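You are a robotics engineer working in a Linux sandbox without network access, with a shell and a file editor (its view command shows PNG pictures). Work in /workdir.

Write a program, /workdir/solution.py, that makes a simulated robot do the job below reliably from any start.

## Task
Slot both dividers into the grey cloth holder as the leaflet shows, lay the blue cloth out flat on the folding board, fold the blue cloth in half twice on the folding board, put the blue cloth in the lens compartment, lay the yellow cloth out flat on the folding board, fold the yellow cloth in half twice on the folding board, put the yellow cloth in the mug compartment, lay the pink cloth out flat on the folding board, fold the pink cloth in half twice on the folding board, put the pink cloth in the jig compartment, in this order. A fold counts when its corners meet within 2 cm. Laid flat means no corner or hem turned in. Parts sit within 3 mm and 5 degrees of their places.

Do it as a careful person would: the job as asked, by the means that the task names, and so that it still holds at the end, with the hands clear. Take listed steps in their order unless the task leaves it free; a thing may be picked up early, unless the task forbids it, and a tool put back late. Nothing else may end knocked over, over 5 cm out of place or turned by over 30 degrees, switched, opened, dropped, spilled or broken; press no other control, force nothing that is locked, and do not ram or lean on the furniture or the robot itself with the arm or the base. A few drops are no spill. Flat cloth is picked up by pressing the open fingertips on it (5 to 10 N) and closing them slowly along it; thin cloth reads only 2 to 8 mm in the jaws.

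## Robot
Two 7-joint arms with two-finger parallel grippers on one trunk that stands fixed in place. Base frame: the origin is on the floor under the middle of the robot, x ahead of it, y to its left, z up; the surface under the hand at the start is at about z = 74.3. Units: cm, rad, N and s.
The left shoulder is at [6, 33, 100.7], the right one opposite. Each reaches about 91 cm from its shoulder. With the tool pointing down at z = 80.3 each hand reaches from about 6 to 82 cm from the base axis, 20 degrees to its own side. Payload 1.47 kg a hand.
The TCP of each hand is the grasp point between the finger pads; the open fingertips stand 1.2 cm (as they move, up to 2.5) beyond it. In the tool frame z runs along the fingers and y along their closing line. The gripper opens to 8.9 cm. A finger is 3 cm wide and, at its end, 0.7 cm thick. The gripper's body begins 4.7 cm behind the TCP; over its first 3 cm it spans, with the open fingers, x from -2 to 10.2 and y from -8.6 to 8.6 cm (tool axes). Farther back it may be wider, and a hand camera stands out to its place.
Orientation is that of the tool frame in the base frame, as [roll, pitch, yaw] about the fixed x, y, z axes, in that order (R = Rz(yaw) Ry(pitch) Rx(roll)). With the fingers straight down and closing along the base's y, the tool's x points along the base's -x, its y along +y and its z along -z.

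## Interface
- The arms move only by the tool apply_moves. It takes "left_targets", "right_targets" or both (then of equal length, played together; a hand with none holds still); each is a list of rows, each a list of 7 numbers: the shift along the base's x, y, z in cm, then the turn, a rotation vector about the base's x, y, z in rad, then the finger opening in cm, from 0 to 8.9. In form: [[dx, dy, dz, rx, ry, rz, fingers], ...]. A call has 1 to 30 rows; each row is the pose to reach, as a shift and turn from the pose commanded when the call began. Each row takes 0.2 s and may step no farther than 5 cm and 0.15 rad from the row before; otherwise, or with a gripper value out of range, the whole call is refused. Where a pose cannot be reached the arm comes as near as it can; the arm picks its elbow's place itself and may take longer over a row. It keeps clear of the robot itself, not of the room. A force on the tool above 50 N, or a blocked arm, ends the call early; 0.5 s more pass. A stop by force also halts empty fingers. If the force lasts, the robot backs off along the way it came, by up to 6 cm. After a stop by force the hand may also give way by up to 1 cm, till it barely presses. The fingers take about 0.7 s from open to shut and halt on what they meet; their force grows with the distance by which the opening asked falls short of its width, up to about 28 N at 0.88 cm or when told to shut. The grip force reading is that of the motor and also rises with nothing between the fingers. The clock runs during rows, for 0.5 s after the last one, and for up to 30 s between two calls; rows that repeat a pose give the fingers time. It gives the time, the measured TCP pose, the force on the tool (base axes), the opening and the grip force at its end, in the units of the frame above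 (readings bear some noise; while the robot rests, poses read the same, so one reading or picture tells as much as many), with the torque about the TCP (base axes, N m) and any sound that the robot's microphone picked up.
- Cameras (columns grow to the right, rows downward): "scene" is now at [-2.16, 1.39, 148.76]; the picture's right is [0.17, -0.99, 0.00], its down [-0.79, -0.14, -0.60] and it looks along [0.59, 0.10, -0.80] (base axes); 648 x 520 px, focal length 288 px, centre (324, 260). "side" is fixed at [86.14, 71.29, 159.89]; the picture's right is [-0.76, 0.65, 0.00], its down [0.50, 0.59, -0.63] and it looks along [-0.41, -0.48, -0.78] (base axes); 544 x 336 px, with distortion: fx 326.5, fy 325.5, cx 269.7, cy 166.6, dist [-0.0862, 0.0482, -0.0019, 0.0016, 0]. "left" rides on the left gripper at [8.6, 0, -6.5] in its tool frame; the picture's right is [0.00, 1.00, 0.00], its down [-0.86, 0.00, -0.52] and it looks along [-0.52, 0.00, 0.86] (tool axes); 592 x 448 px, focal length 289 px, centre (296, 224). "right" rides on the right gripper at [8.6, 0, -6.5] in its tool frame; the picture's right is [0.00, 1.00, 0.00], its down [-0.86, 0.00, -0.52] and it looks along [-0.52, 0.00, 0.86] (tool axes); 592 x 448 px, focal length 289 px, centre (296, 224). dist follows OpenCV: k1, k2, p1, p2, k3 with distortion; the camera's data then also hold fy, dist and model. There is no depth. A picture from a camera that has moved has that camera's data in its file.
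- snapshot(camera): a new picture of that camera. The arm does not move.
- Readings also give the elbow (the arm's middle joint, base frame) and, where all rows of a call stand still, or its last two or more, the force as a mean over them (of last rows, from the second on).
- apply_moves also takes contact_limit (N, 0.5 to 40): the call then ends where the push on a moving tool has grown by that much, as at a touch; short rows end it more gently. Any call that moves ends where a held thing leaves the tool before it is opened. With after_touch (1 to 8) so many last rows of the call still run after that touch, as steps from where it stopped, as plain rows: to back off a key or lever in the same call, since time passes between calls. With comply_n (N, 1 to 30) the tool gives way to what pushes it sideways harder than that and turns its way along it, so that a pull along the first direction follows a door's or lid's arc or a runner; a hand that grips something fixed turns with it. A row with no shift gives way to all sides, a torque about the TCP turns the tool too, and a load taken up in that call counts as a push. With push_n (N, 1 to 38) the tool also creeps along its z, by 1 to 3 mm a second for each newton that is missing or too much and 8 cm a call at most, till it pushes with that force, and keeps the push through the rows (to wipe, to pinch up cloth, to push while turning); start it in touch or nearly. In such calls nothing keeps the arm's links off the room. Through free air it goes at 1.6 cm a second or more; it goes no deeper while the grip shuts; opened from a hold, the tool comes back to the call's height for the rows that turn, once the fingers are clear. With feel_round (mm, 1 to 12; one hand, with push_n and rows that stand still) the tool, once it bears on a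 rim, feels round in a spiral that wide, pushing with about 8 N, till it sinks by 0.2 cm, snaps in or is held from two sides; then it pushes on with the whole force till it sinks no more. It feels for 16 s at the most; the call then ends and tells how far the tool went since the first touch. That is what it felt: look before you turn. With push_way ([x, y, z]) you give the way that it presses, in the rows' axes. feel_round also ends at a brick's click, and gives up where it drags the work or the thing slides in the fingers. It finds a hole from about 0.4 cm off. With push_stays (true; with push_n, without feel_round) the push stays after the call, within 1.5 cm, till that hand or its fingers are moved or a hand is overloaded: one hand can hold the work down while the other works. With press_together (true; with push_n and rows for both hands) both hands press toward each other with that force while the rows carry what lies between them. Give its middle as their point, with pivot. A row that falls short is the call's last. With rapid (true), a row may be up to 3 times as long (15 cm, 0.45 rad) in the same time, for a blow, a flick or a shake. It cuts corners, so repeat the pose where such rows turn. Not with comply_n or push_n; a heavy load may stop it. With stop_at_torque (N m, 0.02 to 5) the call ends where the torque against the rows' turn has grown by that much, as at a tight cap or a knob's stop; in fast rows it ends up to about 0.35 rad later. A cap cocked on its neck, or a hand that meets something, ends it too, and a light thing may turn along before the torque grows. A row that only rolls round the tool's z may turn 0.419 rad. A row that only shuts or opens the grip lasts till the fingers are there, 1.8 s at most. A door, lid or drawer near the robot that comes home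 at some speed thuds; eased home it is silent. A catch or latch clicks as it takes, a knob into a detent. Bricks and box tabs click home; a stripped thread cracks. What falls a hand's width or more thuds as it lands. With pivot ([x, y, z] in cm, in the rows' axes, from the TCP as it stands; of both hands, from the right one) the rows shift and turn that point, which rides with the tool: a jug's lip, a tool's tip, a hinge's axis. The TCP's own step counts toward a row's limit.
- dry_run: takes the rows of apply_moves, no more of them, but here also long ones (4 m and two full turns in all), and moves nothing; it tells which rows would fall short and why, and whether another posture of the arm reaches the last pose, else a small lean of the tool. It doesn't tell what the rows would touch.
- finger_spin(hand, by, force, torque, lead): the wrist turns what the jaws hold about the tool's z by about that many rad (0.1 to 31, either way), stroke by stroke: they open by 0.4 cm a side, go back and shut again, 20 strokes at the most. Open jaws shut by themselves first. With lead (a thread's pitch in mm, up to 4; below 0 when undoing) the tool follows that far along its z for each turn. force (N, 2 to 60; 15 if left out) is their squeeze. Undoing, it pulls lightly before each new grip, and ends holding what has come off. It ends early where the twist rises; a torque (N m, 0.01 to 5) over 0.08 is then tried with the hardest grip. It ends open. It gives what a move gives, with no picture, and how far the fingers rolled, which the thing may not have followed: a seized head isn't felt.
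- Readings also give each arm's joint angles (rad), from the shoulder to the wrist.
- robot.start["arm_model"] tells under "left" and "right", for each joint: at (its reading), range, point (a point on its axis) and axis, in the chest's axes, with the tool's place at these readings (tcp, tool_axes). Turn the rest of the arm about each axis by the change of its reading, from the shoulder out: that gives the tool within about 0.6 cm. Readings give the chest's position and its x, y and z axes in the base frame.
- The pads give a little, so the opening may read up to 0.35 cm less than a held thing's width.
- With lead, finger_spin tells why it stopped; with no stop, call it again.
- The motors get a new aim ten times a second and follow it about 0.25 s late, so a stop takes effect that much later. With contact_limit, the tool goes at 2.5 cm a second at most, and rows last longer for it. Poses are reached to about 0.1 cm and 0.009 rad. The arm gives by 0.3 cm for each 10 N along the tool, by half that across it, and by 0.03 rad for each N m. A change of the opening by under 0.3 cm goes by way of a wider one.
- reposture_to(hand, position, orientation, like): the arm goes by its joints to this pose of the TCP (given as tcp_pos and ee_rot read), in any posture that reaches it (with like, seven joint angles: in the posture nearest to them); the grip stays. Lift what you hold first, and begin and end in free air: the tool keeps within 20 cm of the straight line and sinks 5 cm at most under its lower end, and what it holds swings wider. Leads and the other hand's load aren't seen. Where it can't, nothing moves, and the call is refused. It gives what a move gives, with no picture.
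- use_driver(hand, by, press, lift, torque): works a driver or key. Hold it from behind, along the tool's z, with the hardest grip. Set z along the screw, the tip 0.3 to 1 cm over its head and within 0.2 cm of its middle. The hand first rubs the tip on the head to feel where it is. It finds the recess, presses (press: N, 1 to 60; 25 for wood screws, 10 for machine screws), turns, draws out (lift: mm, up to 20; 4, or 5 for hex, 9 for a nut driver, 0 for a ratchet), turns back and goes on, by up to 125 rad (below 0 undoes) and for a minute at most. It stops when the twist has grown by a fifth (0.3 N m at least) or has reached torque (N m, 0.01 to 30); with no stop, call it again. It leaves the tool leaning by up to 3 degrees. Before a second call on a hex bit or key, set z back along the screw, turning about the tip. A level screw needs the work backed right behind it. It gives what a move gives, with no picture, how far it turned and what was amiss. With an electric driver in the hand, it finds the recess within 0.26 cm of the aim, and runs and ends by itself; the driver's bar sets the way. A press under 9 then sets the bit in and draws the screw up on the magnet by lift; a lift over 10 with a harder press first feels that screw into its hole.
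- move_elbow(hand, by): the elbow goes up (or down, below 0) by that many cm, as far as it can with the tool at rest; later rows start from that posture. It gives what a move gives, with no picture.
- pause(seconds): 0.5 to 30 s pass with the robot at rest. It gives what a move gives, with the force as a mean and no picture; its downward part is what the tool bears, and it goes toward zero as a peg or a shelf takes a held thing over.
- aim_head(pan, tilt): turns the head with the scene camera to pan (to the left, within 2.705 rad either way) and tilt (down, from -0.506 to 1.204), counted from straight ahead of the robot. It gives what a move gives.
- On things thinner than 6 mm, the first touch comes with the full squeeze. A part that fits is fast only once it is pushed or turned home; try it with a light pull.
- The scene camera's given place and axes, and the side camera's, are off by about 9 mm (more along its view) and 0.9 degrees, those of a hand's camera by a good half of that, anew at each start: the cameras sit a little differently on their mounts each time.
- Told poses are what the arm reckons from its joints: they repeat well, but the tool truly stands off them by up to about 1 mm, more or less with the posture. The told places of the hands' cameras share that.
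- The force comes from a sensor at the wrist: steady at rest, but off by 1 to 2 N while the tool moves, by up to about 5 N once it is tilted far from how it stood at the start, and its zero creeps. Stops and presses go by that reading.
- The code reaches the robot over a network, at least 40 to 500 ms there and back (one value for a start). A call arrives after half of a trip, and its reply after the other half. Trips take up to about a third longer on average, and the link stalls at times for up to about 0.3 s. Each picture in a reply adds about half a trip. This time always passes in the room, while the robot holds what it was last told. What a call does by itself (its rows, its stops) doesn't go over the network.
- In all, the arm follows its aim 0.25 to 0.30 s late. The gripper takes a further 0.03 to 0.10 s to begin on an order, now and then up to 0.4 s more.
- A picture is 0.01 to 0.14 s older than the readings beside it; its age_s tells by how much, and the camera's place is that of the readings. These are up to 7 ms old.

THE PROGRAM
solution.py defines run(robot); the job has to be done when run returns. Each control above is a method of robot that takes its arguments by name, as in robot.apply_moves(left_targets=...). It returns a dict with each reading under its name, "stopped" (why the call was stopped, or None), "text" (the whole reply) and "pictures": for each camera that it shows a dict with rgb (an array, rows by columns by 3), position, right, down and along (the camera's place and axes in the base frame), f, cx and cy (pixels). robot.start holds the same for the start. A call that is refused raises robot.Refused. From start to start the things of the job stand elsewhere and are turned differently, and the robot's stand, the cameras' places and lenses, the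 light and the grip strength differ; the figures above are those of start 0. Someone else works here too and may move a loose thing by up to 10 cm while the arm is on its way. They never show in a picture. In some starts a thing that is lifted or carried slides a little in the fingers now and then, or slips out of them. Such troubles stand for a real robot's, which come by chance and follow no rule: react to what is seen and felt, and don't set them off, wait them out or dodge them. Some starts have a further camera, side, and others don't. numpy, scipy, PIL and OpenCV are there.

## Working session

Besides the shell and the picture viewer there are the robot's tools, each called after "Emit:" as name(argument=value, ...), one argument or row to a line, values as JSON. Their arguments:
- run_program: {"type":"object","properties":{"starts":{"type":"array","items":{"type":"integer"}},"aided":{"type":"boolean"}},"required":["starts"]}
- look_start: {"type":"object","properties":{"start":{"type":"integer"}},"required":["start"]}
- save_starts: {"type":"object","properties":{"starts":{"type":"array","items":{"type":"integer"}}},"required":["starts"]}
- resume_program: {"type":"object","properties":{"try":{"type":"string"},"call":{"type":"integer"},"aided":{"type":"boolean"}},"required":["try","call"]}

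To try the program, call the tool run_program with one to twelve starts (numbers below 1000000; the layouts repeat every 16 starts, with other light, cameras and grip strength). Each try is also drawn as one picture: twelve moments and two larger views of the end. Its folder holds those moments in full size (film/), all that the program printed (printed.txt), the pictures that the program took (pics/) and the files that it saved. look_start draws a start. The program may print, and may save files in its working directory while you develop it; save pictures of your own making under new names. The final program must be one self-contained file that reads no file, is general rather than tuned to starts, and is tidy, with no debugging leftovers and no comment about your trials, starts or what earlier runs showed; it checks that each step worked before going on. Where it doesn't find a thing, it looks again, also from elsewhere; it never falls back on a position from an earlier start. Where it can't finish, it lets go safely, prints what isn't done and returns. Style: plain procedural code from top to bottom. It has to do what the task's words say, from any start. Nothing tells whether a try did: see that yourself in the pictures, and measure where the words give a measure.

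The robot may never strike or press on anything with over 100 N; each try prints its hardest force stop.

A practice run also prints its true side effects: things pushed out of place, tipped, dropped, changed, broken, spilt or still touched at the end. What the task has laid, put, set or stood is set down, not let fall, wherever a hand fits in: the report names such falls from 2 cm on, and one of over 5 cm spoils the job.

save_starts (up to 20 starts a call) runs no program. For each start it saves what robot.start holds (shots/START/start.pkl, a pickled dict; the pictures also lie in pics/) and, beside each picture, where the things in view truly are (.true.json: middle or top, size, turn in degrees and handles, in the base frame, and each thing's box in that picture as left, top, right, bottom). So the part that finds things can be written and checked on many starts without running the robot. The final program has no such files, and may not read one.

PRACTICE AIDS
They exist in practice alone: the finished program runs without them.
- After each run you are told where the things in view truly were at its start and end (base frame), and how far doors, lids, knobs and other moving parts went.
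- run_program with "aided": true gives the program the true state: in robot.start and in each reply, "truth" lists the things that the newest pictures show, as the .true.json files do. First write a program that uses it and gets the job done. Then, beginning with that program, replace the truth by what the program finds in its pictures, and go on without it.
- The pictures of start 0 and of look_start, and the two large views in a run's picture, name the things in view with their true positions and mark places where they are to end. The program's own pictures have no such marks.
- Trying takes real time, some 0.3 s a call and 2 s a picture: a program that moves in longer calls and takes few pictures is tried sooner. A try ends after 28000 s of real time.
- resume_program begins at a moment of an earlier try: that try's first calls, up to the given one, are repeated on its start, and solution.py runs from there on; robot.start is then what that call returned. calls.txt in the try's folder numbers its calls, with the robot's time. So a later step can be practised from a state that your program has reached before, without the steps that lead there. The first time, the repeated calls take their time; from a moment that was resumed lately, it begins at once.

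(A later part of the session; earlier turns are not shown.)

```bash
cd /workdir; cat src/00_head.py src/10_motion.py src/20_camera.py
```

```text
"""Slot two dividers into the cloth holder, then lay out, fold and stow three cloths.

A hand pose is the vector (x, y, z, yaw, lean x, lean y, opening): the place of the shut
fingertips, the direction in which the hand camera stands out, the angle by which the
fingers point away from straight down, and the finger opening. Units are cm, rad and N.
"""
import contextlib
import itertools

import cv2
import numpy as np
from scipy.ndimage import gaussian_filter1d, maximum_filter1d
from scipy.optimize import least_squares
from scipy.spatial.transform import Rotation

# The robot.
HANDS = ("left", "right")
SIDE = {"left": 1, "right": -1}
OTHER = {"left": "right", "right": "left"}
TIP = 2.45              # shut fingertips beyond the TCP
WIDE = 8.9              # full finger opening
FINGER = 3.0            # width of a finger
FINGER_LINK = 5.5       # the fingers swing on links this long, and so draw back as they open
HAND_LENGTH = 27.15     # fingertips to wrist, along the tool
WRIST_OFFSET = 7.6      # tool axis to wrist
ARM_LENGTH = 64.9       # shoulder to wrist, stretched
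PLATFORM = 16.1         # front edge of the plate that the arms stand on
CAMERA_AT = np.array([8.6, 0.0, -6.5 - TIP])    # from the fingertips, in tool axes

# The things.
WORK_LEVEL = 74.3       # rough height of the work surface, till it has been touched
BOARD = 32.0
BOARD_THICK = 0.3
CLOTH = 26.0
GRID = 13.23            # spacing of the white lines on the folding board
HOLDER = 34.2
HOLDER_FLOOR = 0.1      # above the top of the board
DIVIDER_LENGTH = 33.8
DIVIDER_THICK = 0.4
DIVIDER_HEIGHT = 4.5
OVERHANG = 2.0          # of a cloth over the table's edge, to be gripped flat there
SCOOP_ROLL = 0.62
DIP = 0.11              # tilt at which a divider's first end goes into its slot
SLOTS = {"green": np.pi / 2, "orange": 0.0}     # in the leaflet's order, as yaw in the holder
SEARCH_PLACES = [(0, 0, 0), (0, 32, 0), (20, 32, 0), (0, 55, 0), (0, -37, 0), (20, 0, 0)]       # round the board
LABELS = {"blue": (-8.6, 8.6, 0), "yellow": (-8.6, -8.6, 0), "pink": (8.6, 8.6, 0)}
HUES = {"blue": (214, 22), "yellow": (46, 15), "pink": (350, 22), "green": (137, 28), "orange": (21, 10)}
TINTS = {"blue": (-1, 0, 1), "yellow": (0.4, 0.6, -1.2), "pink": (1, -1.5, 0.5)}      # weights of red, green, blue


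class Unfinished(Exception):
    """A step of the job could not be completed."""


# ---------------------------------------------------------------- geometry

def unit(v):
    return np.asarray(v, float) / max(np.linalg.norm(v), 1e-9)


def heading(angle):
    return np.array([np.cos(angle), np.sin(angle)])


def bearing(v):
    return np.arctan2(v[1], v[0])


def wrapped(angle, near=0.0, period=2 * np.pi):
    return near + (angle - near + period / 2) % period - period / 2


def from_frame(frame, points):
    """Base coordinates of points given in a level frame (x, y, z, yaw)."""
    return Rotation.from_euler("z", frame[3]).apply(np.array(points, float)) + frame[:3]


def into_frame(frame, points):
    return Rotation.from_euler("z", -frame[3]).apply(np.array(points, float) - frame[:3])


def pose(xy, z, yaw, lean=(0.0, 0.0), opening=0.0):
    return np.array([xy[0], xy[1], z, yaw, lean[0], lean[1], opening], float)


def changed(q, xy=None, z=None, yaw=None, lean=None, opening=None, by=None):
    q = np.array(q, float)
    for where, value in ((slice(0, 2), xy), (2, z), (3, yaw), (slice(4, 6), lean), (6, opening)):
        if value is not None:
            q[where] = value
    if by is not None:
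        q[:len(by)] += by
    return q


def tool_axes(q):
    turn = Rotation.from_rotvec([q[5], -q[4], 0]) * Rotation.from_euler("z", q[3])
    return turn.as_matrix() * [1, -1, -1]


def pose_of(tip, axes, near_yaw, opening):
    down = axes[:, 2]
    lean = unit(down[:2]) * np.arctan2(np.hypot(*down[:2]), -down[2])
    out = Rotation.from_rotvec([-lean[1], lean[0], 0]).apply(axes[:, 0].copy())
    return pose(tip, tip[2], wrapped(bearing(out), near_yaw), lean, opening)


# ---------------------------------------------------------------- moving

def connect(robot):
    """The record of all that is known of the robot and the things."""
    start = robot.start
    job = {"robot": robot, "pose": {}, "aim": {}, "shoulder": {}, "mount": {}}
    job["opening"] = {h: min(start[h + "_opening"], WIDE) for h in HANDS}
    for hand in HANDS:
        joint = np.array(start["arm_model"][hand]["point"][0])
        job["shoulder"][hand] = start["chest position"] + joint @ np.array(start["chest axes"])
    take_readings(job, start)
    return job


def take_readings(job, reply):
    job["reply"] = reply
    for hand in HANDS:
        axes = Rotation.from_euler("xyz", reply[hand + "_ee_rot"]).as_matrix()
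        tip = reply[hand + "_tcp_pos"] + TIP * axes[:, 2]
        near = azimuth(job, hand, tip) + SIDE[hand] * reply[hand + "_joint angles"][6]
        job["pose"][hand] = pose_of(tip, axes, near, job["opening"][hand])
    return reply


def azimuth(job, hand, point):
    """Direction from the shoulder to a point: the yaw at which the wrist is in mid range."""
    return bearing(np.asarray(point)[:2] - job["shoulder"][hand][:2])


def stretch(job, hand, q):
    """Distance from the shoulder to the wrist at a pose."""
    down = tool_axes(q)[:, 2]
    span = q[:3] - HAND_LENGTH * down - job["shoulder"][hand]
    along = span @ down
    return np.hypot(along, np.linalg.norm(span - along * down) - WRIST_OFFSET)


def within_reach(job, hand, q):
    """The pose, leaning no more than the arm needs to get there."""
    q = np.array(q, float)
    for _ in range(25):
        if stretch(job, hand, q) < ARM_LENGTH - 2.5:
            break
        q[4:6] += 0.03 * heading(azimuth(job, hand, q))
    return q


def fell_short(reply):
    return bool(reply["stopped"]) or "out of reach" in reply["text"]


def send(job, rows, **options):
    for hand in rows:
        job["opening"][hand] = rows[hand][-1][6]
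        job["aim"].pop(hand, None)
    targets = {h + "_targets": np.array(rows[h], float).tolist() for h in rows}
    return take_readings(job, job["robot"].apply_moves(**targets, **options))


def row_between(start, end):
    first, last = tool_axes(start), tool_axes(end)
    shift = end[:3] - start[:3] - TIP * (last - first)[:, 2]
    return [*shift, *Rotation.from_matrix(last @ first.T).as_rotvec(), np.clip(end[6], 0, WIDE)]


def commanded(job, hand):
    """The pose that the hand was last told to take, as far as that is known."""
    return job["aim"].get(hand, job["pose"][hand])


def move(job, ways, step=4.3, turn=0.13, hold=0, **options):
    """Take each hand through its poses, in time with the other. True if it got to the end."""
    ways = {h: np.vstack([commanded(job, h), way]) for h, way in ways.items()}
    legs = np.diff(np.array(list(ways.values())), axis=1)
    counts = np.maximum(np.linalg.norm(legs[..., :3], axis=2) / step,
                        np.linalg.norm(legs[..., 3:6], axis=2) / turn).max(axis=0)
    times = [i + k / n for i, n in enumerate(counts.astype(int) + 1) for k in range(1, n + 1)]
    times += times[-1:] * hold
    for part in np.array_split(times, (len(times) + 29) // 30):
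        poses = {h: np.transpose([np.interp(part, range(len(way)), c) for c in way.T]) for h, way in ways.items()}
        rows = {h: [row_between(commanded(job, h), q) for q in poses[h]] for h in ways}
        if fell_short(send(job, rows, **options)):
            return False
        for hand in ways:
            lag = job["pose"][hand] - poses[hand][-1]
            if np.abs(lag[:3]).max() < 0.25 and np.abs(lag[3:6]).max() < 0.025:
                job["aim"][hand] = poses[hand][-1] + 0.4 * lag
    return True


def set_fingers(job, hands, opening, rows=1, **options):
    """Open or shut the fingers evenly over some rows, with the arms at rest."""
    steps = {h: np.linspace(job["opening"][h], opening, rows + 1)[1:] for h in hands}
    return send(job, {h: [[0] * 6 + [w] for w in steps[h]] for h in hands}, **options)


def force_on(job, hand):
    return np.array(job["reply"][hand + "_wrist_force"])


def touch_down(job, hand, lowest, force=3.0, step=0.25):
    """Lower the hand till it meets something. The fingertips' height then, or None."""
    if move(job, {hand: changed(commanded(job, hand), z=lowest)}, step=step, contact_limit=force):
        return None
    return job["pose"][hand][2]


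def rise(job, hands, z, **options):
    move(job, {h: changed(commanded(job, h), z=max(z, job["pose"][h][2])) for h in hands}, **options)


def untwist(job, hand):
    """Bring an arm that has wound itself up back to its plain posture, with the hand where it is."""
    joints = job["reply"][hand + "_joint angles"]
    if abs(joints[2]) > 1.2 or abs(joints[4]) > 1.2:
        q = job["pose"][hand]
        ahead = azimuth(job, hand, q)
        like = [ahead, 0, 0, joints[3], 0, abs(joints[5]), SIDE[hand] * (q[3] - ahead)]
        with contextlib.suppress(job["robot"].Refused):
            take_readings(job, job["robot"].reposture_to(
                hand=hand, position=job["reply"][hand + "_tcp_pos"], orientation=job["reply"][hand + "_ee_rot"],
                like=[float(angle) for angle in like]))
            job["aim"].pop(hand, None)


# ---------------------------------------------------------------- seeing

def photo(job, camera):
    return dict(job["robot"].snapshot(camera=camera)["pictures"][camera], camera=camera)


def mounted(picture, mounts):
    """The picture with its camera's place and axes corrected for how it sits on its mount."""
    mount = mounts.get(picture["camera"], np.zeros(6))
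    axes = np.column_stack([picture["right"], picture["down"], picture["along"]])
    return dict(picture, eye=picture["position"] + axes @ mount[:3],
                axes=axes @ Rotation.from_rotvec(mount[3:6]).as_matrix())


def look(job, camera):
    return mounted(photo(job, camera), job["mount"])


def project(view, points):
    local = (np.asarray(points, float) - view["eye"]) @ view["axes"]
    return local[..., :2] / np.maximum(local[..., 2:], 1e-3) * view["f"] + [view["cx"], view["cy"]] - 0.5


def rays(view, pixels):
    flat = (np.asarray(pixels, float) + 0.5 - [view["cx"], view["cy"]]) / view["f"]
    return np.concatenate([flat, np.ones_like(flat[..., :1])], axis=-1) @ view["axes"].T


def on_level(view, pixels, z):
    way = rays(view, pixels)
    return view["eye"] + way * (z - view["eye"][2]) / way[..., 2:]


def in_picture(view, pixels, margin=2):
    size = np.array(view["rgb"].shape[1::-1])
    return np.all((pixels >= margin) & (pixels <= size - 1 - margin), axis=-1)


def level_grid(low, high, z, per_cm):
    """Points of a level rectangle, with x along the columns and y along the rows."""
    xs, ys = np.meshgrid(*(np.arange(a, b, 1 / per_cm) for a, b in zip(low, high)))
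    return np.dstack([xs, ys, np.full_like(xs, z)])


def resample(view, image, points):
    """What an image of this view shows at a grid of points, and which of them it shows."""
    pixels = np.clip(project(view, points), -9, 9999).astype(np.float32)
    return cv2.remap(image, pixels[..., 0], pixels[..., 1], cv2.INTER_LINEAR), in_picture(view, pixels)


def viewing_pose(job, hand, target, height, yaw, slant):
    """A pose whose camera looks down on the target past the open fingers, as steeply as it can."""
    target = np.asarray(target, float)[:3]
    outward = heading(azimuth(job, hand, target))
    for more in np.arange(0, 0.8, 0.04):
        q = pose((0, 0), 0, yaw, 0.33 * heading(yaw) + slant + more * outward, WIDE)
        axes = tool_axes(q)
        q[:3] = target - axes @ (height * np.array([-np.sin(0.33), 0, np.cos(0.33)]) + CAMERA_AT)
        if stretch(job, hand, q) < ARM_LENGTH - 3:
            break
    return q


def look_at(job, hand, target, height=34.0, yaw=None, slant=(0.0, 0.0)):
    ahead = azimuth(job, hand, target)
    yaw = ahead if yaw is None else wrapped(yaw, ahead)
    move(job, {hand: viewing_pose(job, hand, target, height, yaw, slant)}, hold=2)
    return look(job, hand)


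def colourfulness(view, colour):
    """Per pixel, the saturation if the hue is that of the named colour, and else zero."""
    hue, spread = HUES[colour]
    hsv = cv2.cvtColor(cv2.GaussianBlur(view["rgb"].astype(np.float32), (0, 0), 0.7), cv2.COLOR_RGB2HSV)
    near = np.abs(wrapped(hsv[..., 0], hue, 360) - hue) < spread
    return hsv[..., 1] * near * (hsv[..., 2] > 20)


def patches(mask, least):
    """Outlines of a mask's patches of at least so many pixels, the largest first."""
    found = cv2.findContours(mask.astype(np.uint8), cv2.RETR_EXTERNAL, cv2.CHAIN_APPROX_NONE)[0]
    return sorted((c[:, 0] for c in found if cv2.contourArea(c) >= least), key=cv2.contourArea, reverse=True)


def middle_of(outline):
    moments = cv2.moments(np.asarray(outline, np.float32))
    return np.array([moments["m10"], moments["m01"]]) / moments["m00"]
```

```bash
cd /workdir; cat src/45_outline.py src/50_cloth.py
```

```text
# ---------------------------------------------------------------- the shape of a cloth

def cross(a, b):
    return a[..., 0] * b[..., 1] - a[..., 1] * b[..., 0]


def area_of(outline):
    return cross(outline, np.roll(outline, -1, axis=0)).sum() / 2


def depth_in(outline, point):
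    """How far a point lies inside an outline; below zero outside."""
    return cv2.pointPolygonTest(outline.astype(np.float32), (float(point[0]), float(point[1])), True)


def cloth_share(view, colour):
    """Per pixel, the part of it that is covered by something of the cloth's colour."""
    sure = colourfulness(view, colour) > (0.45 if colour == "yellow" else 0.25)
    sure = cv2.morphologyEx(sure.astype(np.uint8), cv2.MORPH_OPEN, np.ones((3, 3)))
    tint = cv2.GaussianBlur(view["rgb"].astype(np.float32), (0, 0), 0.6) @ np.float32(TINTS[colour])
    inner, outer = cv2.erode(sure, np.ones((5, 5))), 1 - cv2.dilate(sure, np.ones((7, 7)))
    high, low = (cv2.GaussianBlur(tint * part, (0, 0), 2.5) / (cv2.GaussianBlur(np.float32(part), (0, 0), 2.5) + 1e-4)
                 for part in (inner, outer))
    share = np.clip((tint - low) / np.maximum(high - low, 12), 0, 1)
    return np.where(inner | outer, inner, share).astype(np.float32)


def evenly_spaced(outline):
    """The outline, smoothed, running anticlockwise, with a point every millimetre."""
    outline = gaussian_filter1d(outline[::int(np.sign(area_of(outline)))], 1.5, axis=0, mode="wrap")
    closed = np.vstack([outline, outline[:1]])
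    run = np.append(0, np.cumsum(np.linalg.norm(np.diff(closed, axis=0), axis=1)))
    return np.transpose([np.interp(np.arange(0, run[-1], 0.1), run, c) for c in closed.T])


def cloth_outline(view, colour, z):
    """The outline of the cloth as if it lay at this height, or None. Labels and table legs are too slim for it."""
    share = cloth_share(view, colour)
    points = level_grid((5, -110), (110, 100), z, 2)
    covered = (resample(view, share, points)[0] > 0.5).astype(np.uint8)
    depth = cv2.distanceTransform(covered, cv2.DIST_L2, 5) / 2
    if depth.max() < 3.3:
        return None
    parts = cv2.connectedComponents(covered)[1]
    rough = points[(parts == parts.flat[depth.argmax()]) & (depth > 2.2), :2]
    fine = level_grid(rough.min(axis=0) - 8, rough.max(axis=0) + 8, z, 10)
    outline = patches(resample(view, share, fine)[0] > 0.5, 0)[0]
    return evenly_spaced(fine[outline[:, 1], outline[:, 0], :2])


def fitted_line(points):
    """A point on the best line through these points, its direction along them, and their scatter."""
    middle = points.mean(axis=0)
    way = np.linalg.svd(points - middle, full_matrices=False)[2][0]
    way *= np.sign((points[-1] - points[0]) @ way)
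    return middle, way, np.std(cross(points - middle, way))


def stretch_of(outline, first, last):
    return outline.take(range(first, last if last > first else last + len(outline)), axis=0, mode="wrap")


def corners_of(outline):
    """The outline's corners in turn. Their flaw is 0 if sharp and square, and about 1 if doubtful."""
    before, after = outline - np.roll(outline, 25, axis=0), np.roll(outline, -25, axis=0) - outline
    bend = gaussian_filter1d(np.arctan2(cross(before, after), (before * after).sum(axis=1)), 2, mode="wrap")
    found = []
    for i in np.flatnonzero((bend > 0.5) & (bend == maximum_filter1d(bend, 51, mode="wrap"))):
        a, into, rough_a = fitted_line(stretch_of(outline, i - 55, i - 10))
        b, out, rough_b = fitted_line(stretch_of(outline, i + 10, i + 55))
        place = a + into * cross(b - a, out) / max(cross(into, out), 0.3)
        blunt = np.linalg.norm(stretch_of(outline, i - 15, i + 15) - place, axis=1).min()
        askew = np.arctan2(cross(into, out), into @ out) - np.pi / 2
        flaw = np.linalg.norm([askew / 0.6, blunt / 1.2, rough_a / 0.35, rough_b / 0.35])
        found.append({"index": i, "place": place if blunt < 0.7 else outline[i], "flaw": min(flaw, 1.5)})
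    return found


def edges_of(outline):
    """The long stretches between two corners, with a flaw that is low for a whole edge of the cloth."""
    found = []
    for first, last in itertools.permutations(corners_of(outline), 2):
        chord = last["place"] - first["place"]
        between = stretch_of(outline, first["index"], last["index"])
        bulge = np.abs(cross(between - first["place"], unit(chord))).max()
        spare = np.linalg.norm(chord) - CLOTH
        misfit = spare / 1.5 if spare > 0 else min(-spare / 5, 0.7 - spare / 15)
        if -13 < spare and bulge < 6:
            found.append({"ends": (first["place"], last["place"]),
                          "length": min(max(len(between) / 10, CLOTH + spare), CLOTH + spare + 2, CLOTH),
                          "flaw": np.linalg.norm([first["flaw"], last["flaw"], bulge / 3, misfit])})
    return found


def quadrangle(outline):
    """The four-sided figure that fits an outline: its corners, anticlockwise."""
    box = cv2.boxPoints(cv2.minAreaRect(outline.astype(np.float32)))
    ends = sorted(np.linalg.norm(outline - corner, axis=1).argmin() for corner in box)
    sides = [stretch_of(outline, first, last) for first, last in zip(ends, np.roll(ends, -1))]
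    found = []
    for before, after in zip(sides[-1:] + sides[:-1], sides):
        (a, into, _), (b, out, _) = fitted_line(before[-70:][:62]), fitted_line(after[:70][-62:])
        found.append(a + into * cross(b - a, out) / max(cross(into, out), 0.3))
    return np.array(found)


def side_lengths(figure):
    return np.linalg.norm(np.roll(figure, -1, axis=0) - figure, axis=1)


def lies_flat(outline):
    """True if the outline is that of the whole cloth, with no corner or hem turned in."""
    square = quadrangle(outline)
    missing = max(-depth_in(outline, corner) for corner in square)
    sides = side_lengths(square)
    return area_of(outline) > 0.9 * CLOTH ** 2 and missing < 1.1 and CLOTH - 2.3 < sides.min() < sides.max() < CLOTH + 1


# ---------------------------------------------------------------- finding and gripping cloth

V = {"bite0": 5.25, "roll1": 0.015, "inset0": 1.5, "tries": 7, "wipe": 0, "deep": 2.0, "pinned": 1, "bite1": 4.5, "inset1": 1.5,
     "shove": 6, "over": 1.8, "adv": 2.5, "wide": 7.6, "flap1": 2.3, "flap2": 2.7, "arc": 8.3, "lean": 0.4, "out": 3.0, "low1": 1.5, "low2": 1.8, "low3": 1.8,
     "share2": 0.56, "share3": 0.62, "lean3": 0.4, "side3": -1.57}


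def on_board(job, xy):
    """Board coordinates of a point or of points."""
    return (np.asarray(xy)[..., :2] - job["board"][:2]) @ np.column_stack(
        [heading(job["board"][3]), heading(job["board"][3] + np.pi / 2)])


def board_point(job, x, y):
    return from_frame(job["board"], [x, y, 0])[:2]


def holder_gap(job, xy):
    """How far a point lies outside the holder."""
    return np.abs(into_frame(job["holder"], [*xy[:2], 0])[:2]).max() - HOLDER / 2


def ground(job, xy):
    """The height of the board or the table at a point."""
    return job["board"][2] if np.abs(on_board(job, xy)).max() < BOARD / 2 + 1 else job["table"]


def nearer_hand(job, xy):
    """The hand on whose side of the board a point lies; on the board, the one that reaches it better."""
    aside = on_board(job, xy)[1]
    if abs(aside) > BOARD / 2:
        return "left" if aside > 0 else "right"
    return min(HANDS, key=lambda h: abs(np.linalg.norm(xy[:2] - job["shoulder"][h][:2]) - 47))


def seen_whole(view, outline, z):
    """True if neither the picture's border nor the open fingers cut the outline."""
    pixels = project(view, np.column_stack([outline, np.full(len(outline), z)]))
    aside, low = ((pixels - [view["cx"], view["cy"]]) / view["f"]).T
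    return in_picture(view, pixels, 4).all() and not np.any((low > 0.13) & (np.abs(aside) > 0.3))


def find_cloth(job, colour, place=None, height=46.0, above=0.2):
    """The cloth's outline, from a close look at where it should be, or else wherever it is."""
    z = job["board"][2] + above

    def finder(view):
        return cloth_outline(view, colour, z)

    for _ in range(5):
        if place is None:
            park(job)
            outline = head_search(job, finder)
            if outline is None:
                outline = hand_search(job, finder, from_frame(job["board"], SEARCH_PLACES))
            if outline is None:
                break
        else:
            hand = nearer_hand(job, place)
            park(job, [OTHER[hand]])
            view = look_at(job, hand, [*place, z], height)
            untwist(job, hand)
            outline = finder(view)
            if outline is not None and seen_whole(view, outline, z):
                others = (cloth_outline(view, other, z) for other in LABELS if other != colour)
                job["others"] = [other for other in others if other is not None]
                return outline
            height = min(height + 6, 58)
        place = None if outline is None else (outline.min(axis=0) + outline.max(axis=0)) / 2
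    raise Unfinished("it is not to be seen")


def still_there(job, hand, colour, outline):
    """True if the cloth round the waiting hand lies as the outline says."""
    view = look(job, hand)
    q = job["pose"][hand]
    middle = q[:2] + heading(q[3])
    points = level_grid(middle - 6, middle + 6, job["board"][2] + 0.4, 1)
    share, seen = resample(view, cloth_share(view, colour), points)
    seen &= project(view, points)[..., 1] < view["cy"] + 0.1 * view["f"]
    depths = np.array([depth_in(outline, point) for point in points[seen]])
    return np.sum(((share[seen] > 0.5) != (depths > 0)) & (np.abs(depths) > 1.0)) < 5


def leaning_along(job, hand, q):
    """The pose, leaning as far as the arm needs, but so that both fingertips stay at one height."""
    way = heading(q[3]) * np.sign(np.cos(q[3] - azimuth(job, hand, q)))
    leant = [changed(q, lean=q[4:6] + lean * way) for lean in np.arange(0, 0.3, 0.03)]
    return next((p for p in leant if stretch(job, hand, p) < ARM_LENGTH - 1.2), None)


def reaching(job, hand, q):
    leant = leaning_along(job, hand, q)
    return within_reach(job, hand, q) if leant is None else leant


def cloth_grip(job, hand, point, inward, bite, width):
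    """The open pose whose inner finger stands by the bite inside a point of the cloth's edge."""
    xy = point + (bite - width / 2) * heading(inward)
    yaw = wrapped(inward + np.pi / 2, azimuth(job, hand, xy), np.pi)
    return pose(xy, ground(job, xy), yaw, opening=width)


def straddling(inward, opening, thick):
    """The change of a shut pose that keeps the inner finger there, on cloth this thick, and the outer one off it."""
    roll = min(thick / (opening + 0.7), 0.22, thick / 1.5)
    return np.array([*-opening / 2 * heading(inward), -roll * opening / 2, 0, *roll * heading(inward), opening])


def work_fingers(job, hand, changes, force):
    """Go from the first of these changes of pose through the others, pressing down all the while."""
    q = job["pose"][hand]
    send(job, {hand: [row_between(q, q + change - changes[0]) for change in changes[1:]]}, push_n=force, push_way=[0, 0, -1])


def holds_cloth(job, hands):
    return all(0.02 < job["reply"][h + "_opening"] < 2.2 for h in hands)


def hover(job, grips):
    """Bring the open hands over their grips."""
    return move(job, {h: reaching(job, h, changed(q, by=(0, 0, 10))) for h, q in grips.items()}, hold=1)


def pinch(job, hand, grip, inward, thick=0.0, force=5.0):
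    """Press the open fingers on the cloth and shut them; at an edge, the inner one stays."""
    widths = np.linspace(grip[6], 0, int(2 * grip[6]))
    changes = [straddling(inward, w, thick) if thick else pose((0, 0), 0, 0, opening=w) for w in widths]
    grip = reaching(job, hand, changed(grip, lean=changes[0][4:6]))
    if not move(job, {hand: changed(grip, by=(0, 0, 5.5))}):
        return False
    touch_down(job, hand, grip[2] - 1.0, step=0.4)
    work_fingers(job, hand, changes[:1] * 3 + changes, force)
    return holds_cloth(job, [hand])


def open_on_cloth(job, hand, inward, opening=4.0, roll=0.0):
    """Pin the cloth down with the inner finger while the outer one opens away from it."""
    q = commanded(job, hand)
    move(job, {hand: changed(q, lean=q[4:6] - roll * heading(inward))})
    touch_down(job, hand, job["table"] - 0.3, force=2, step=0.25)
    changes = [pose(-w / 2 * heading(inward), roll * w / 2, 0, opening=w) for w in np.linspace(0, opening, 10)]
    work_fingers(job, hand, changes, 3)


def let_cloth_go(job, hands, opening=4.5):
    """Open the fingers just clear of what is under them and take the hands up."""
    rise(job, hands, job["board"][2] + 0.8)
    move(job, {h: changed(commanded(job, h), opening=max(opening, job["opening"][h])) for h in hands}, hold=3)
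    clear_cloth(job, hands)


def clear_cloth(job, hands):
    rise(job, hands, job["board"][2] + 5, step=1.5)
    rise(job, hands, job["board"][2] + 11)


def shove(job, point, along, goal, turn):
    """Press two fingertips, one behind the other along a direction, on the cloth and slide and turn it."""
    hand = nearer_hand(job, goal)
    park(job, [OTHER[hand]])
    yaw = wrapped(along + np.pi / 2, azimuth(job, hand, goal) - turn / 2, np.pi)
    first = pose(point, job["board"][2], yaw, opening=8.5)
    if hover(job, {hand: first}) and move(job, {hand: changed(commanded(job, hand), z=first[2] + 2.5)}):
        touch_down(job, hand, first[2] - 1.8, force=4, step=0.4)
        last = changed(job["pose"][hand], by=(*goal - point, 0, turn))
        move(job, {hand: [job["pose"][hand]] * 4 + [last]}, step=0.8, turn=0.1, hold=1, push_n=V["shove"], push_way=[0, 0, -1])
    clear_cloth(job, [hand])


# ---------------------------------------------------------------- laying a cloth out

def grab(job, hand, outline, point, depth):
    """Pinch a crumpled cloth some way inside a point of its outline. True if it is held."""
    inward = bearing(middle_of(outline) - point)
    grip = cloth_grip(job, hand, point, inward, depth + 2.5, 5.0)
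    park(job, [OTHER[hand]])
    if hover(job, {hand: grip}) and pinch(job, hand, grip, inward, force=6):
        return True
    let_cloth_go(job, [hand])
    return False


def drag(job, hand, way, turn):
    """Pull the held cloth along points (x, y, height) of the board, turning the hand, and let it go."""
    yaws = job["pose"][hand][3] + turn * np.minimum(np.linspace(0, 1.5, len(way)), 1)
    points = from_frame(job["board"], way)
    done = move(job, {hand: [reaching(job, hand, pose(p, p[2], yaw)) for p, yaw in zip(points, yaws)]}, step=2.2)
    if done and V["pinned"] and abs(tool_axes(job["pose"][hand])[2, 1]) < 0.03:
        open_on_cloth(job, hand, wrapped(yaws[-1] + np.pi / 2, bearing(points[-2] - points[-1]), np.pi), 5.0)
    elif done:
        move(job, {hand: changed(commanded(job, hand), opening=4, by=unit(points[-1] - points[-2])[:2])}, hold=2)
    let_cloth_go(job, [hand])


def apart_from_others(job, point):
    """How far a point is from the other cloths, including what may be hidden of them."""
    return min((-depth_in(cv2.convexHull(o.astype(np.float32)), point) for o in job["others"]), default=99.0)


def leading_point(job, outline, towards, attempt):
    """A point of the outline by which to pull the cloth that way: a corner if there is one, away from other cloths."""
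    middle = middle_of(outline)
    choice = [(c["place"], c["flaw"]) for c in corners_of(outline)] + [(point, 1.7) for point in outline[::25]]
    costs = [flaw - 2.5 * unit(point - middle) @ unit(towards) + max(9 - apart_from_others(job, point), 0) / 2
             for point, flaw in choice]
    return choice[np.argsort(costs)[attempt // 2 % 3]][0]


def fetch_cloth(job, outline, attempt):
    """Drag a cloth from the table on to the board, which also pulls it open."""
    middle = middle_of(outline)
    hand = nearer_hand(job, middle)
    side = SIDE[hand]
    point = leading_point(job, outline, heading(job["board"][3] - side * 2.0), attempt)
    if grab(job, hand, outline, point, V["deep"] + 1.5 * (attempt % 2)):
        x, y = on_board(job, job["pose"][hand])
        way = [(x, y - side, 1.2), (min(x, 6), min(y * side - 3, 18) * side, 1.2), (7, 10 * side, 1.2),
               (7, 4 * side, 1.2), (-1, -5 * side, 1.2), (-8, -12 * side, 1.1)]
        drag(job, hand, way, wrapped(job["board"][3] - side * 2.36 - bearing(point - middle)))


def pull_open(job, outline, attempt):
    """Draw the top layer of a folded or bunched cloth over to the far side of the board."""
    middle = middle_of(outline)
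    point = leading_point(job, outline, middle - job["board"][:2] + heading(2.4 * attempt), 0)
    hand = nearer_hand(job, job["board"])
    if grab(job, hand, outline, point, 3.0):
        start = on_board(job, job["pose"][hand])
        end = -12 * start / np.abs(start).max()
        drag(job, hand, [(*start * 0.8, 5), (0, 0, 11), (*end * 0.7, 5), (*end, 1.2)], 0)


def edge_point(outline, first, last, inset):
    """The point of the outline that lies so far from the first corner along the edge to the last."""
    along = unit(last - first)
    return outline[(np.abs((outline - first) @ along - inset) + 0.2 * np.abs(cross(outline - first, along))).argmin()]


def edge_grips(job, outline, first, last, inset, bite):
    """Both hands' grips, cameras outward, on the edge between two corners that run anticlockwise, and its inward direction."""
    inward = bearing(last - first) + np.pi / 2
    points = edge_point(outline, first, last, inset), edge_point(outline, last, first, inset)
    grips = {}
    for hand, point in zip(HANDS, sorted(points, key=lambda point: -on_board(job, point)[1])):
        grip = cloth_grip(job, hand, point, inward, bite, 4.0)
        grips[hand] = changed(grip, yaw=wrapped(grip[3], job["board"][3] + SIDE[hand] * np.pi / 2, np.pi))
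    return grips, inward


def take_edge(job, colour, outline, grips, inward, thick, force=5.0):
    """Pinch the cloth's edge with each of the hands. Unless all of them hold it, it is let go."""
    if not (hover(job, grips) and all(still_there(job, h, colour, outline) for h in grips)):
        return False
    for hand, grip in grips.items():
        for deeper in (0.0, 0.6):
            if pinch(job, hand, changed(grip, by=deeper * (thick > 0) * heading(inward)), inward, thick, force):
                break
            rise(job, [hand], grip[2] + 5.5)
    if holds_cloth(job, grips):
        mark(job, colour, "pinched")
        return True
    for hand in grips:
        if holds_cloth(job, [hand]):
            open_on_cloth(job, hand, inward)
    let_cloth_go(job, list(grips))
    return False


def draw_out(job, inward, apart, course):
    """Lift what both hands hold, set it square across the board and take it along a course of (x, height)."""
    turn = wrapped(job["board"][3] - inward, 0, np.pi)
    ways = {}
    for hand in HANDS:
        q = job["pose"][hand]
        points = from_frame(job["board"], [(x, SIDE[hand] * apart / 2, z) for x, z in course])
        way = [changed(q, by=(*6 * heading(inward), 12)), *(pose(p, p[2], q[3] + turn) for p in points)]
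        ways[hand] = [reaching(job, hand, p) for p in way]
    if not move(job, ways, step=2.2):
        move(job, {h: ways[h][-2:] for h in HANDS}, step=2.2)


def spread(job, colour, outline, edge, wipe):
    """Lift the cloth by its far edge till it hangs, and draw it out flat over the board.

    To wipe it, its lower end is drawn up over the table's edge, which turns out what is tucked under."""
    inset, flap = V["inset0"], V["bite0"] - 0.85
    grips, inward = edge_grips(job, outline, *edge["ends"], inset, V["bite0"])
    if not take_edge(job, colour, outline, grips, inward, 0):
        return
    hang, end, front = CLOTH - flap, CLOTH / 2 - flap - 1, job["front"]
    if wipe:
        course = [(front - 1.5, hang + 3), (front - 1.5, hang - 5), (front + 9, hang - 9)]
    else:
        course = [(front + 2, hang + 4), (front + 2.5, hang + 1), (front + 10, hang - 5)]
    draw_out(job, inward, edge["length"] - 2 * inset, [(-6, hang + 4), *course, (end - 5, 5), (end, 0.9)])
    mark(job, colour, "held")
    for hand in HANDS:
        open_on_cloth(job, hand, job["board"][3] + np.pi, roll=V["roll1"])
    clear_cloth(job, HANDS)


def turn_to_far_side(job, edge):
    """The turn of the cloth that would make this edge its far one."""
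    return wrapped(job["board"][3] + np.pi / 2 - bearing(edge["ends"][1] - edge["ends"][0]))


def in_both_hands_reach(job, edge):
    corners = on_board(job, edge["ends"])
    return (abs(turn_to_far_side(job, edge)) < 0.75 and np.abs(corners[:, 0]).max() < BOARD / 2 + 1
            and min(apart_from_others(job, corner) for corner in edge["ends"]) > 2
            and min(holder_gap(job, corner) for corner in edge["ends"]) > 3)


def lay_out(job, colour, place):
    """Work on the cloth till it lies flat and square on the board. Its outline then."""
    centre = job["board"][:2]
    spreads = 0
    for attempt in range(V["tries"]):
        outline = find_cloth(job, colour, place)
        place, middle = centre, middle_of(outline)
        edge = min(edges_of(outline), default=None, key=lambda e: e["flaw"] + 0.5 * (not in_both_hands_reach(job, e)))
        if np.abs(on_board(job, middle)).max() > BOARD / 2:
            mark(job, colour, "fetch")
            fetch_cloth(job, outline, attempt)
        elif lies_flat(outline) and np.abs(on_board(job, outline)).max() < BOARD / 2:
            return outline
        elif edge is None:
            mark(job, colour, "pull")
            pull_open(job, outline, attempt)
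        elif in_both_hands_reach(job, edge) and not lies_flat(outline):
            mark(job, colour, "spread")
            spread(job, colour, outline, edge, spreads > 0 or V["wipe"])
            spreads += 1
        else:
            mark(job, colour, "turn%.1f" % turn_to_far_side(job, edge))
            shove(job, middle, job["board"][3], centre, turn_to_far_side(job, edge))
    raise Unfinished("it would not lie flat")
```

```bash
cd /workdir; cat src/60_fold.py; cat exp/c3.py exp/v.py exp/e15.py; cat mk.sh mk.py marks.py
```

```text
# ---------------------------------------------------------------- folding and stowing

def edge_towards(figure, direction):
    """The figure's corners, beginning with the two of the side that faces a direction."""
    middles = (figure + np.roll(figure, -1, axis=0)) / 2 - figure.mean(axis=0)
    return np.roll(figure, -np.argmax([unit(middle) @ heading(direction) for middle in middles]), axis=0)


def rolled(job, hold, xy, z, roll, opening=0.0):
    """The pose with the lower fingertip at a place and the fingers pointing forward by the roll.

    A hold is the side to which the camera stands out and the angle by which the wrist leans to the left."""
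    side, pitch = hold
    turn = Rotation.from_euler("xyz", [-pitch, -roll, job["board"][3]]).as_matrix()
    shorter = FINGER_LINK - np.sqrt(FINGER_LINK ** 2 - (opening / 2 - 0.9) ** 2)
    middle = np.append(xy, z) + turn @ [np.sign(roll) * opening / 2, 0, -shorter]
    return pose_of(middle, turn @ tool_axes(pose(xy, z, side * np.pi / 2)), job["board"][3] + side * np.pi / 2, opening)


def scoop(job, points, hold):
    """Grip the cloth flat where it hangs over the table's edge: one finger lifts it from below, the other shuts on it."""
    ways = {}
    for hand, point in points.items():
        over = job["front"] - on_board(job, point)[0]
        under = min(over - 0.4, 1.45)
        low = 1.5 * np.sin(hold[1]) - (under - 0.05) / np.tan(SCOOP_ROLL)
        room = np.clip(point[0] - PLATFORM - 3, 0, 1)
        course = [(7, 6), (-0.4, 3), (-0.9, 1.2), (-0.4, -room), (under - 0.05, low - room), (under, 0.6), (V["adv"] - 0.4, 0.9), (V["adv"], 1.0)]
        ways[hand] = [rolled(job, hold, point + x * heading(job["board"][3]), job["table"] + z, SCOOP_ROLL, opening)
                      for (x, z), opening in zip(course, [V["wide"]] * 7 + [0])]

    def take(*steps, **options):
        return move(job, {h: [way[i] for i in steps] for h, way in ways.items()}, **options)

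    if take(0, 1):
        take(2, 3, 4, step=0.5, contact_limit=8)
        if take(5, 6, step=0.5, contact_limit=8) and take(7, step=0.4, hold=2) and holds_cloth(job, points):
            snap(job, points, "scoop")
            return True
        snap(job, points, "missed")
        take(6, 2, 1, step=0.5)
    take(0)
    return False


def grip_at_edge(job, colour, outline, side, aside, shares, hold, layers):
    """Slide the side that faces a direction out over the table's edge, and grip it at these shares of its length.

    Gives the cloth's corners, with the two that droop reckoned from the far ones, or None."""
    a, b, c, d = edge_towards(quadrangle(outline), side)
    left, right = np.linalg.norm(a - d), np.linalg.norm(b - c)
    if layers == 1:
        left = right = max(left, right)
    lengthwise = layers == 2
    inside = 12.0 if lengthwise else 6.8
    goal = board_point(job, job["front"] - V["over"] + inside, aside)
    for _ in range(6):
        outward = bearing(a + b - c - d) if lengthwise else bearing(c - d) - np.pi / 2
        turn = wrapped(job["board"][3] + np.pi - outward)
        point = (a + b) / 2 - inside * heading(outward)
        log("@edge", rnd(turn), rnd(goal - point), rnd(on_board(job, [a, b, c, d]), 1))
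        if abs(turn) < 0.05 * layers and np.all(np.abs(on_board(job, goal) - on_board(job, point)) < (0.35, 1.5)):
            park(job, [h for h in HANDS if h not in shares])
            V["fig"] = rnd(on_board(job, [a, b, c, d]))
            if scoop(job, {h: a + share * (b - a) for h, share in shares.items()}, hold):
                mark(job, colour, "pinched")
                return a, b, c, d
            mark(job, colour, "missed")
        else:
            shove(job, point, outward + (not lengthwise) * np.pi / 2, goal, turn)
        outline = find_cloth(job, colour, goal + (left / 2 - inside) * heading(job["board"][3]), 42, 0.2 * layers)
        mark(job, colour, "shoved")
        a, b, c, d = edge_towards(quadrangle(outline), job["board"][3] + np.pi)
        if max(abs(np.linalg.norm(a - d) - left), abs(np.linalg.norm(b - c) - right)) > 3.5:
            break
        a, b = d + left * unit(a - d), c + right * unit(b - c)
    return None


def slip_out(job, goals, hold, z, roll, travel):
    """Raise the upper fingers and draw the lower ones out from under the edge."""
    back = -np.sign(roll) * heading(job["board"][3])
    move(job, {h: rolled(job, hold, goal, z, roll, 2.4) for h, goal in goals.items()}, step=0.3, hold=2)
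    snap(job, goals, "open")
    move(job, {h: [rolled(job, hold, goal + travel * back, z + 0.3, roll, 2.4),
                   rolled(job, hold, goal + (travel + 0.5) * back, z + 5, roll * 0.7, 2.4)] for h, goal in goals.items()}, step=0.8)
    snap(job, goals, "out")
    move(job, {h: rolled(job, hold, goal, z + 11, 0, 2.4) for h, goal in goals.items()})


def fold_over(job, colour, outline, side, aside, shares, hold, layers):
    """Take the side that faces a direction at the table's edge and lay it on the opposite one."""
    figure = grip_at_edge(job, colour, outline, side, aside, shares, hold, layers)
    if figure is None:
        raise Unfinished("no grip")
    a, b, c, d = figure
    ahead = heading(job["board"][3])
    low, flap = V["low%d" % layers], V["flap%d" % layers]
    goals, ways = {}, {}
    for hand, share in shares.items():
        start = a + share * (b - a) + V["adv"] * ahead
        goals[hand] = (c + d) / 2 + (share - 0.5) * np.linalg.norm(b - a) * unit(c - d) - flap * ahead
        if layers == 2:
            goals[hand] = c + (1 - share) * np.linalg.norm(b - a) * unit(d - c) - flap * ahead
        ways[hand] = [rolled(
            job, hold, start + (goals[hand] - start) * (t / 2 + (1 - np.cos(np.pi * t)) / 4),
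            job["board"][2] + 0.9 + (low - 0.9) * t + V["arc"] * np.sin(np.pi * t), SCOOP_ROLL - t * (SCOOP_ROLL + V["lean"]))
            for t in np.linspace(0, 1, 13)[1:]]
    move(job, ways, step=1.6)
    mark(job, colour, "held"); snap(job, goals, "held")
    slip_out(job, goals, hold, job["board"][2] + low, -V["lean"], V["out"])


def corner_in_view(job, hand, colour, guess, outward):
    """The tip of the corner that points that way near a place."""
    view = look(job, hand)
    points = level_grid(guess - 6, guess + 6, job["board"][2] + 0.2, 10)
    covered = cv2.medianBlur(resample(view, cloth_share(view, colour), points)[0], 3) > 0.5
    found = points[covered, :2]
    return found[(found @ heading(outward)).argmax()] if len(found) else guess


def fold_by_lifting(job, colour, outline):
    """Lift the flat cloth by its near corners, lay its lower half down and bring those corners back on to its end."""
    ahead = job["board"][3]
    a, b, c, d = edge_towards(quadrangle(outline), ahead + np.pi)
    inset, flap = V["inset1"], V["bite1"] - 0.85
    grips, inward = edge_grips(job, outline, a, b, inset, V["bite1"])
    if not take_edge(job, colour, outline, grips, inward, 0):
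        return
    hang, front = CLOTH - flap, job["front"]
    draw_out(job, inward, np.linalg.norm(a - b) - 2 * inset, [
        (0, hang + 4), (front - 1.5, hang + 3), (front - 1.5, hang - 3), (front + 9, hang - 8), (hang - 13.6, 6.5),
        (4, hang - 14), (0, hang - 14), (flap - 8, 5)])
    corners = {h: board_point(job, -12, SIDE[h] * CLOTH / 2) for h in HANDS}
    for back, height in ((1.6, 2.6), (0, 0.9)):
        corners = {h: corner_in_view(job, h, colour, corners[h], ahead + SIDE[h] * 0.75 * np.pi) for h in HANDS}
        V.update({"seen_" + h: rnd(corners[h] - job["board"][:2]) for h in HANDS})
        mark(job, colour, "servo")
        move(job, {h: reaching(job, h, pose(
            corners[h] + (flap + back) * heading(ahead) - SIDE[h] * (inset - 0.5) * heading(ahead + np.pi / 2),
            job["board"][2] + height, job["pose"][h][3])) for h in HANDS}, step=1.0, hold=1)
    mark(job, colour, "held")
    for hand in HANDS:
        open_on_cloth(job, hand, ahead, roll=V["roll1"])
    clear_cloth(job, HANDS)


def midline(job):
    """Where the robot's middle lies across the board."""
    return on_board(job, np.mean(list(job["shoulder"].values()), axis=0))[1]


def left_hold(job, aside):
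    """The left hand's hold at a place across the board, leaning away from the right arm."""
    return -1, np.arcsin(np.clip((midline(job) - aside - 8) / HAND_LENGTH, 0, 0.6))


def fold_once(job, colour, outline):
    """Fold the flat cloth in half. The direction in which its hems then face."""
    ahead = job["board"][3]
    side = 1 if midline(job) > 0 else -1
    aside = np.clip(midline(job) - 4.7 * side, -4, 3)
    if abs(midline(job) - aside) > 12:
        fold_by_lifting(job, colour, outline)
        return ahead + np.pi
    fold_over(job, colour, outline, ahead + np.pi, aside, {"left": 0.15, "right": 0.85}, (side, 0), 1)
    return ahead


def fold_again(job, colour, outline, hems):
    aside = np.clip(midline(job) + 8, -8, 8)
    fold_over(job, colour, outline, hems - np.pi / 2, aside, {"left": V["share2"]}, left_hold(job, aside), 2)


def stow(job, colour, outline):
    ahead = heading(job["board"][3])
    aside = np.clip(on_board(job, middle_of(outline))[1], midline(job) - 11, midline(job) + 11)
    hold = 1, 0
    figure = grip_at_edge(job, colour, outline, job["board"][3] + V["side3"], aside, {"right": V["share3"]}, hold, 4)
    if figure is not None:
        a, b, c, d = figure
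        point = a + V["share3"] * (b - a)
        centre = from_frame(job["holder"], LABELS[colour])
        way = 1 if np.linalg.norm((centre - job["shoulder"]["right"])[:2]) < 46 else -1
        goal = centre[:2] + point - (a + b) / 2 + way * (5.7 - 2.7) * ahead
        hang = CLOTH / 2 - 2.2
        course = [(hang - 2.5, hang + 7, 0), (hang - 2.5, hang + 1.5, 0.1), (hang / 2, hang * 0.75, 0.75 * V["lean3"]), (1.5, 4.5, V["lean3"]), (0, V["low3"], V["lean3"])]
        move(job, {"right": [rolled(job, hold, point + 5 * ahead, centre[2] + 7, 0.4), rolled(job, hold, point + 11 * ahead, centre[2] + hang + 7, 0)]}, step=1.6)
        mark(job, colour, "held"); snap(job, ["right"], "up")
        poses = [rolled(job, hold, goal - way * x * ahead, centre[2] + z, -way * roll) for x, z, roll in course]
        move(job, {"right": poses[:1]}, step=2.5, hold=2)
        move(job, {"right": poses[1:3]}, step=1.2)
        mark(job, colour, "held"); snap(job, ["right"], "in")
        move(job, {"right": poses[3:]}, step=1.2)
        mark(job, colour, "held"); snap(job, ["right"], "held")
        slip_out(job, {"right": goal}, hold, centre[2] + V["low3"], -way * V["lean3"], 1.8)
import os, json
START = int(os.getcwd().split("start")[-1].split("_")[0]) if "start" in os.getcwd() else 0
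def mark(job, c, tag):
    t = truth(c + " cloth")
    if t is None: return
    with open("marks.jsonl", "a") as f:
        f.write(json.dumps(dict(start=START, c=c, stage=DBG.get("stage"), tag=tag, K=rnd(np.array(t["own_corners"]) - job["board"][:3]), open=t["lies_open"], top=round(t["top_z"] - 74.3, 1),
            hands={h: rnd(job["pose"][h][:3] - job["board"][:3]) + [job["reply"][h + "_opening"]] for h in HANDS}, V=V, t=job["reply"]["time"])) + "\n")
def snap(job, hands, tag):
    old = DBG.get("tag"); DBG["tag"] = "z " + tag
    for h in hands: photo(job, h)
    DBG["tag"] = old
def stage(name, c):
    DBG["stage"] = name; DBG["tag"] = name + " " + c
def closeup(job, hand, c, xy, tag):
    old = DBG.get("tag"); DBG["tag"] = "c " + tag + " " + c
    look_at(job, hand, [*xy, job["board"][2]], 19)
    DBG["tag"] = old
def corners(c): return np.array(truth(c + " cloth")["own_corners"])[:, :2]
ORDER = [0, 1, 2, 4, 6, 7, 9, 10, 13, 14, 15, 5]
def variants(pick):
    V.update(inset0=pick(1.5, 3.5), bite0=pick(4.5, 6.0), wipe=pick(0, 1), deep=pick(2.0, 3.5), pinned=pick(0, 1, 1))
    V["side3"], V["share3"] = pick((-1.57, 0.55), (-1.57, 0.8), (0, 0.45), (0, 0.2))
    V["lean3"], V["low3"] = pick((0.4, 1.8), (0.6, 2.4))
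def run(robot):
    job = connect(robot); survey(job); b = job["board"]; DBG["joints"] = 1
    log("@known", json.dumps({"mount": {h: job["mount"][h].tolist() for h in HANDS}, "board": b.tolist(), "holder": job["holder"].tolist(), "front": job["front"], "level": job["level"]}))
    for d in SLOTS:
        try: slot_divider(job, d)
        except Unfinished as e: log("@FAIL", d, e)
    for n, c in enumerate(LABELS):
        i = 3 * ORDER.index(START) + n
        r = np.random.RandomState(5)
        def pick(*xs): return xs[r.permutation(36)[i] % len(xs)]
        variants(pick)
        log("@" + c, job["reply"]["time"])
        try:
            stage("L", c); o = lay_out(job, c, None)
        except Unfinished as e:
            log("@FAIL", e); o = find_cloth(job, c, b[:2])
        try:
            mark(job, c, "end")
            stage("F1", c); hems = fold_once(job, c, o)
            o = find_cloth(job, c, b[:2] - [3, 0], 38, 0.4); V["fig"] = rnd(on_board(job, quadrangle(o))); mark(job, c, "end")
            stage("F2", c); fold_again(job, c, o, hems)
            o = find_cloth(job, c, job["pose"]["left"][:2] - [4, 0], 30, 0.8); V["fig"] = rnd(on_board(job, quadrangle(o))); mark(job, c, "end")
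            stage("S", c); stow(job, c, o)
            o = find_cloth(job, c, from_frame(job["holder"], LABELS[c])[:2], 30, 0.8); V["fig"] = rnd(on_board(job, quadrangle(o))); mark(job, c, "end")
            if holder_gap(job, middle_of(o)) > 0: break
        except Unfinished as e: log("@FAIL", e); break
#!/bin/bash
cd /workdir; cat $(ls src/*.py | grep -v 99_) exp/dbg.py "$@" > solution.py; python3 -m py_compile solution.py; date
from marks import *
# mk.py run : all marks
for d in sorted(glob.glob(f'runs/{int(sys.argv[1]):03d}_*')):
    if len(sys.argv)>2 and d.split('start')[-1]!=sys.argv[2][:-1]: continue
    for l in open(d+'/marks.jsonl'):
        m=json.loads(l)
        if len(sys.argv)>2 and m['c'][0]!=sys.argv[2][-1]: continue
        print('%-2s %-7s'%(m['stage'],m['tag']),' |'.join(f(k) for k in m['K']),m['top'],*([' H',f(m['hands']['left']),f(m['hands']['right'])] if m['tag'] in('pinched','held') else [m['V'].get('seen_left'),m['V'].get('seen_right')] if m['tag']=='servo' else []))
import json,glob,sys,re,numpy as np
np.set_printoptions(precision=1,suppress=True,linewidth=220)
def trials(n):
    T={}
    for d in sorted(glob.glob(f'/workdir/runs/{int(n):03d}_*'),key=lambda d:int(re.findall(r'start(\d+)',d)[0])):
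        try: L=[json.loads(l) for l in open(d+'/marks.jsonl')]
        except FileNotFoundError: continue
        for m in L:
            m['K']=np.array(m['K']); T.setdefault((m['start'],m['c'][0]+str(m.get('round',''))),{})[m['stage'],m['tag']]=m
    return T
def order(t):
    """indices: bottom-left, top-left, top-right, bottom-right (after fold 1)"""
    m=t['L','end']; K=m['K']; h=m['hem']
    return [int(np.argmax(K[:,0]*sx+K[:,1]*sy)) for sx,sy in ((h,1),(-h,1),(-h,-1),(h,-1))]
def f(v): return ' '.join('%4.1f'%x for x in np.ravel(v))
```

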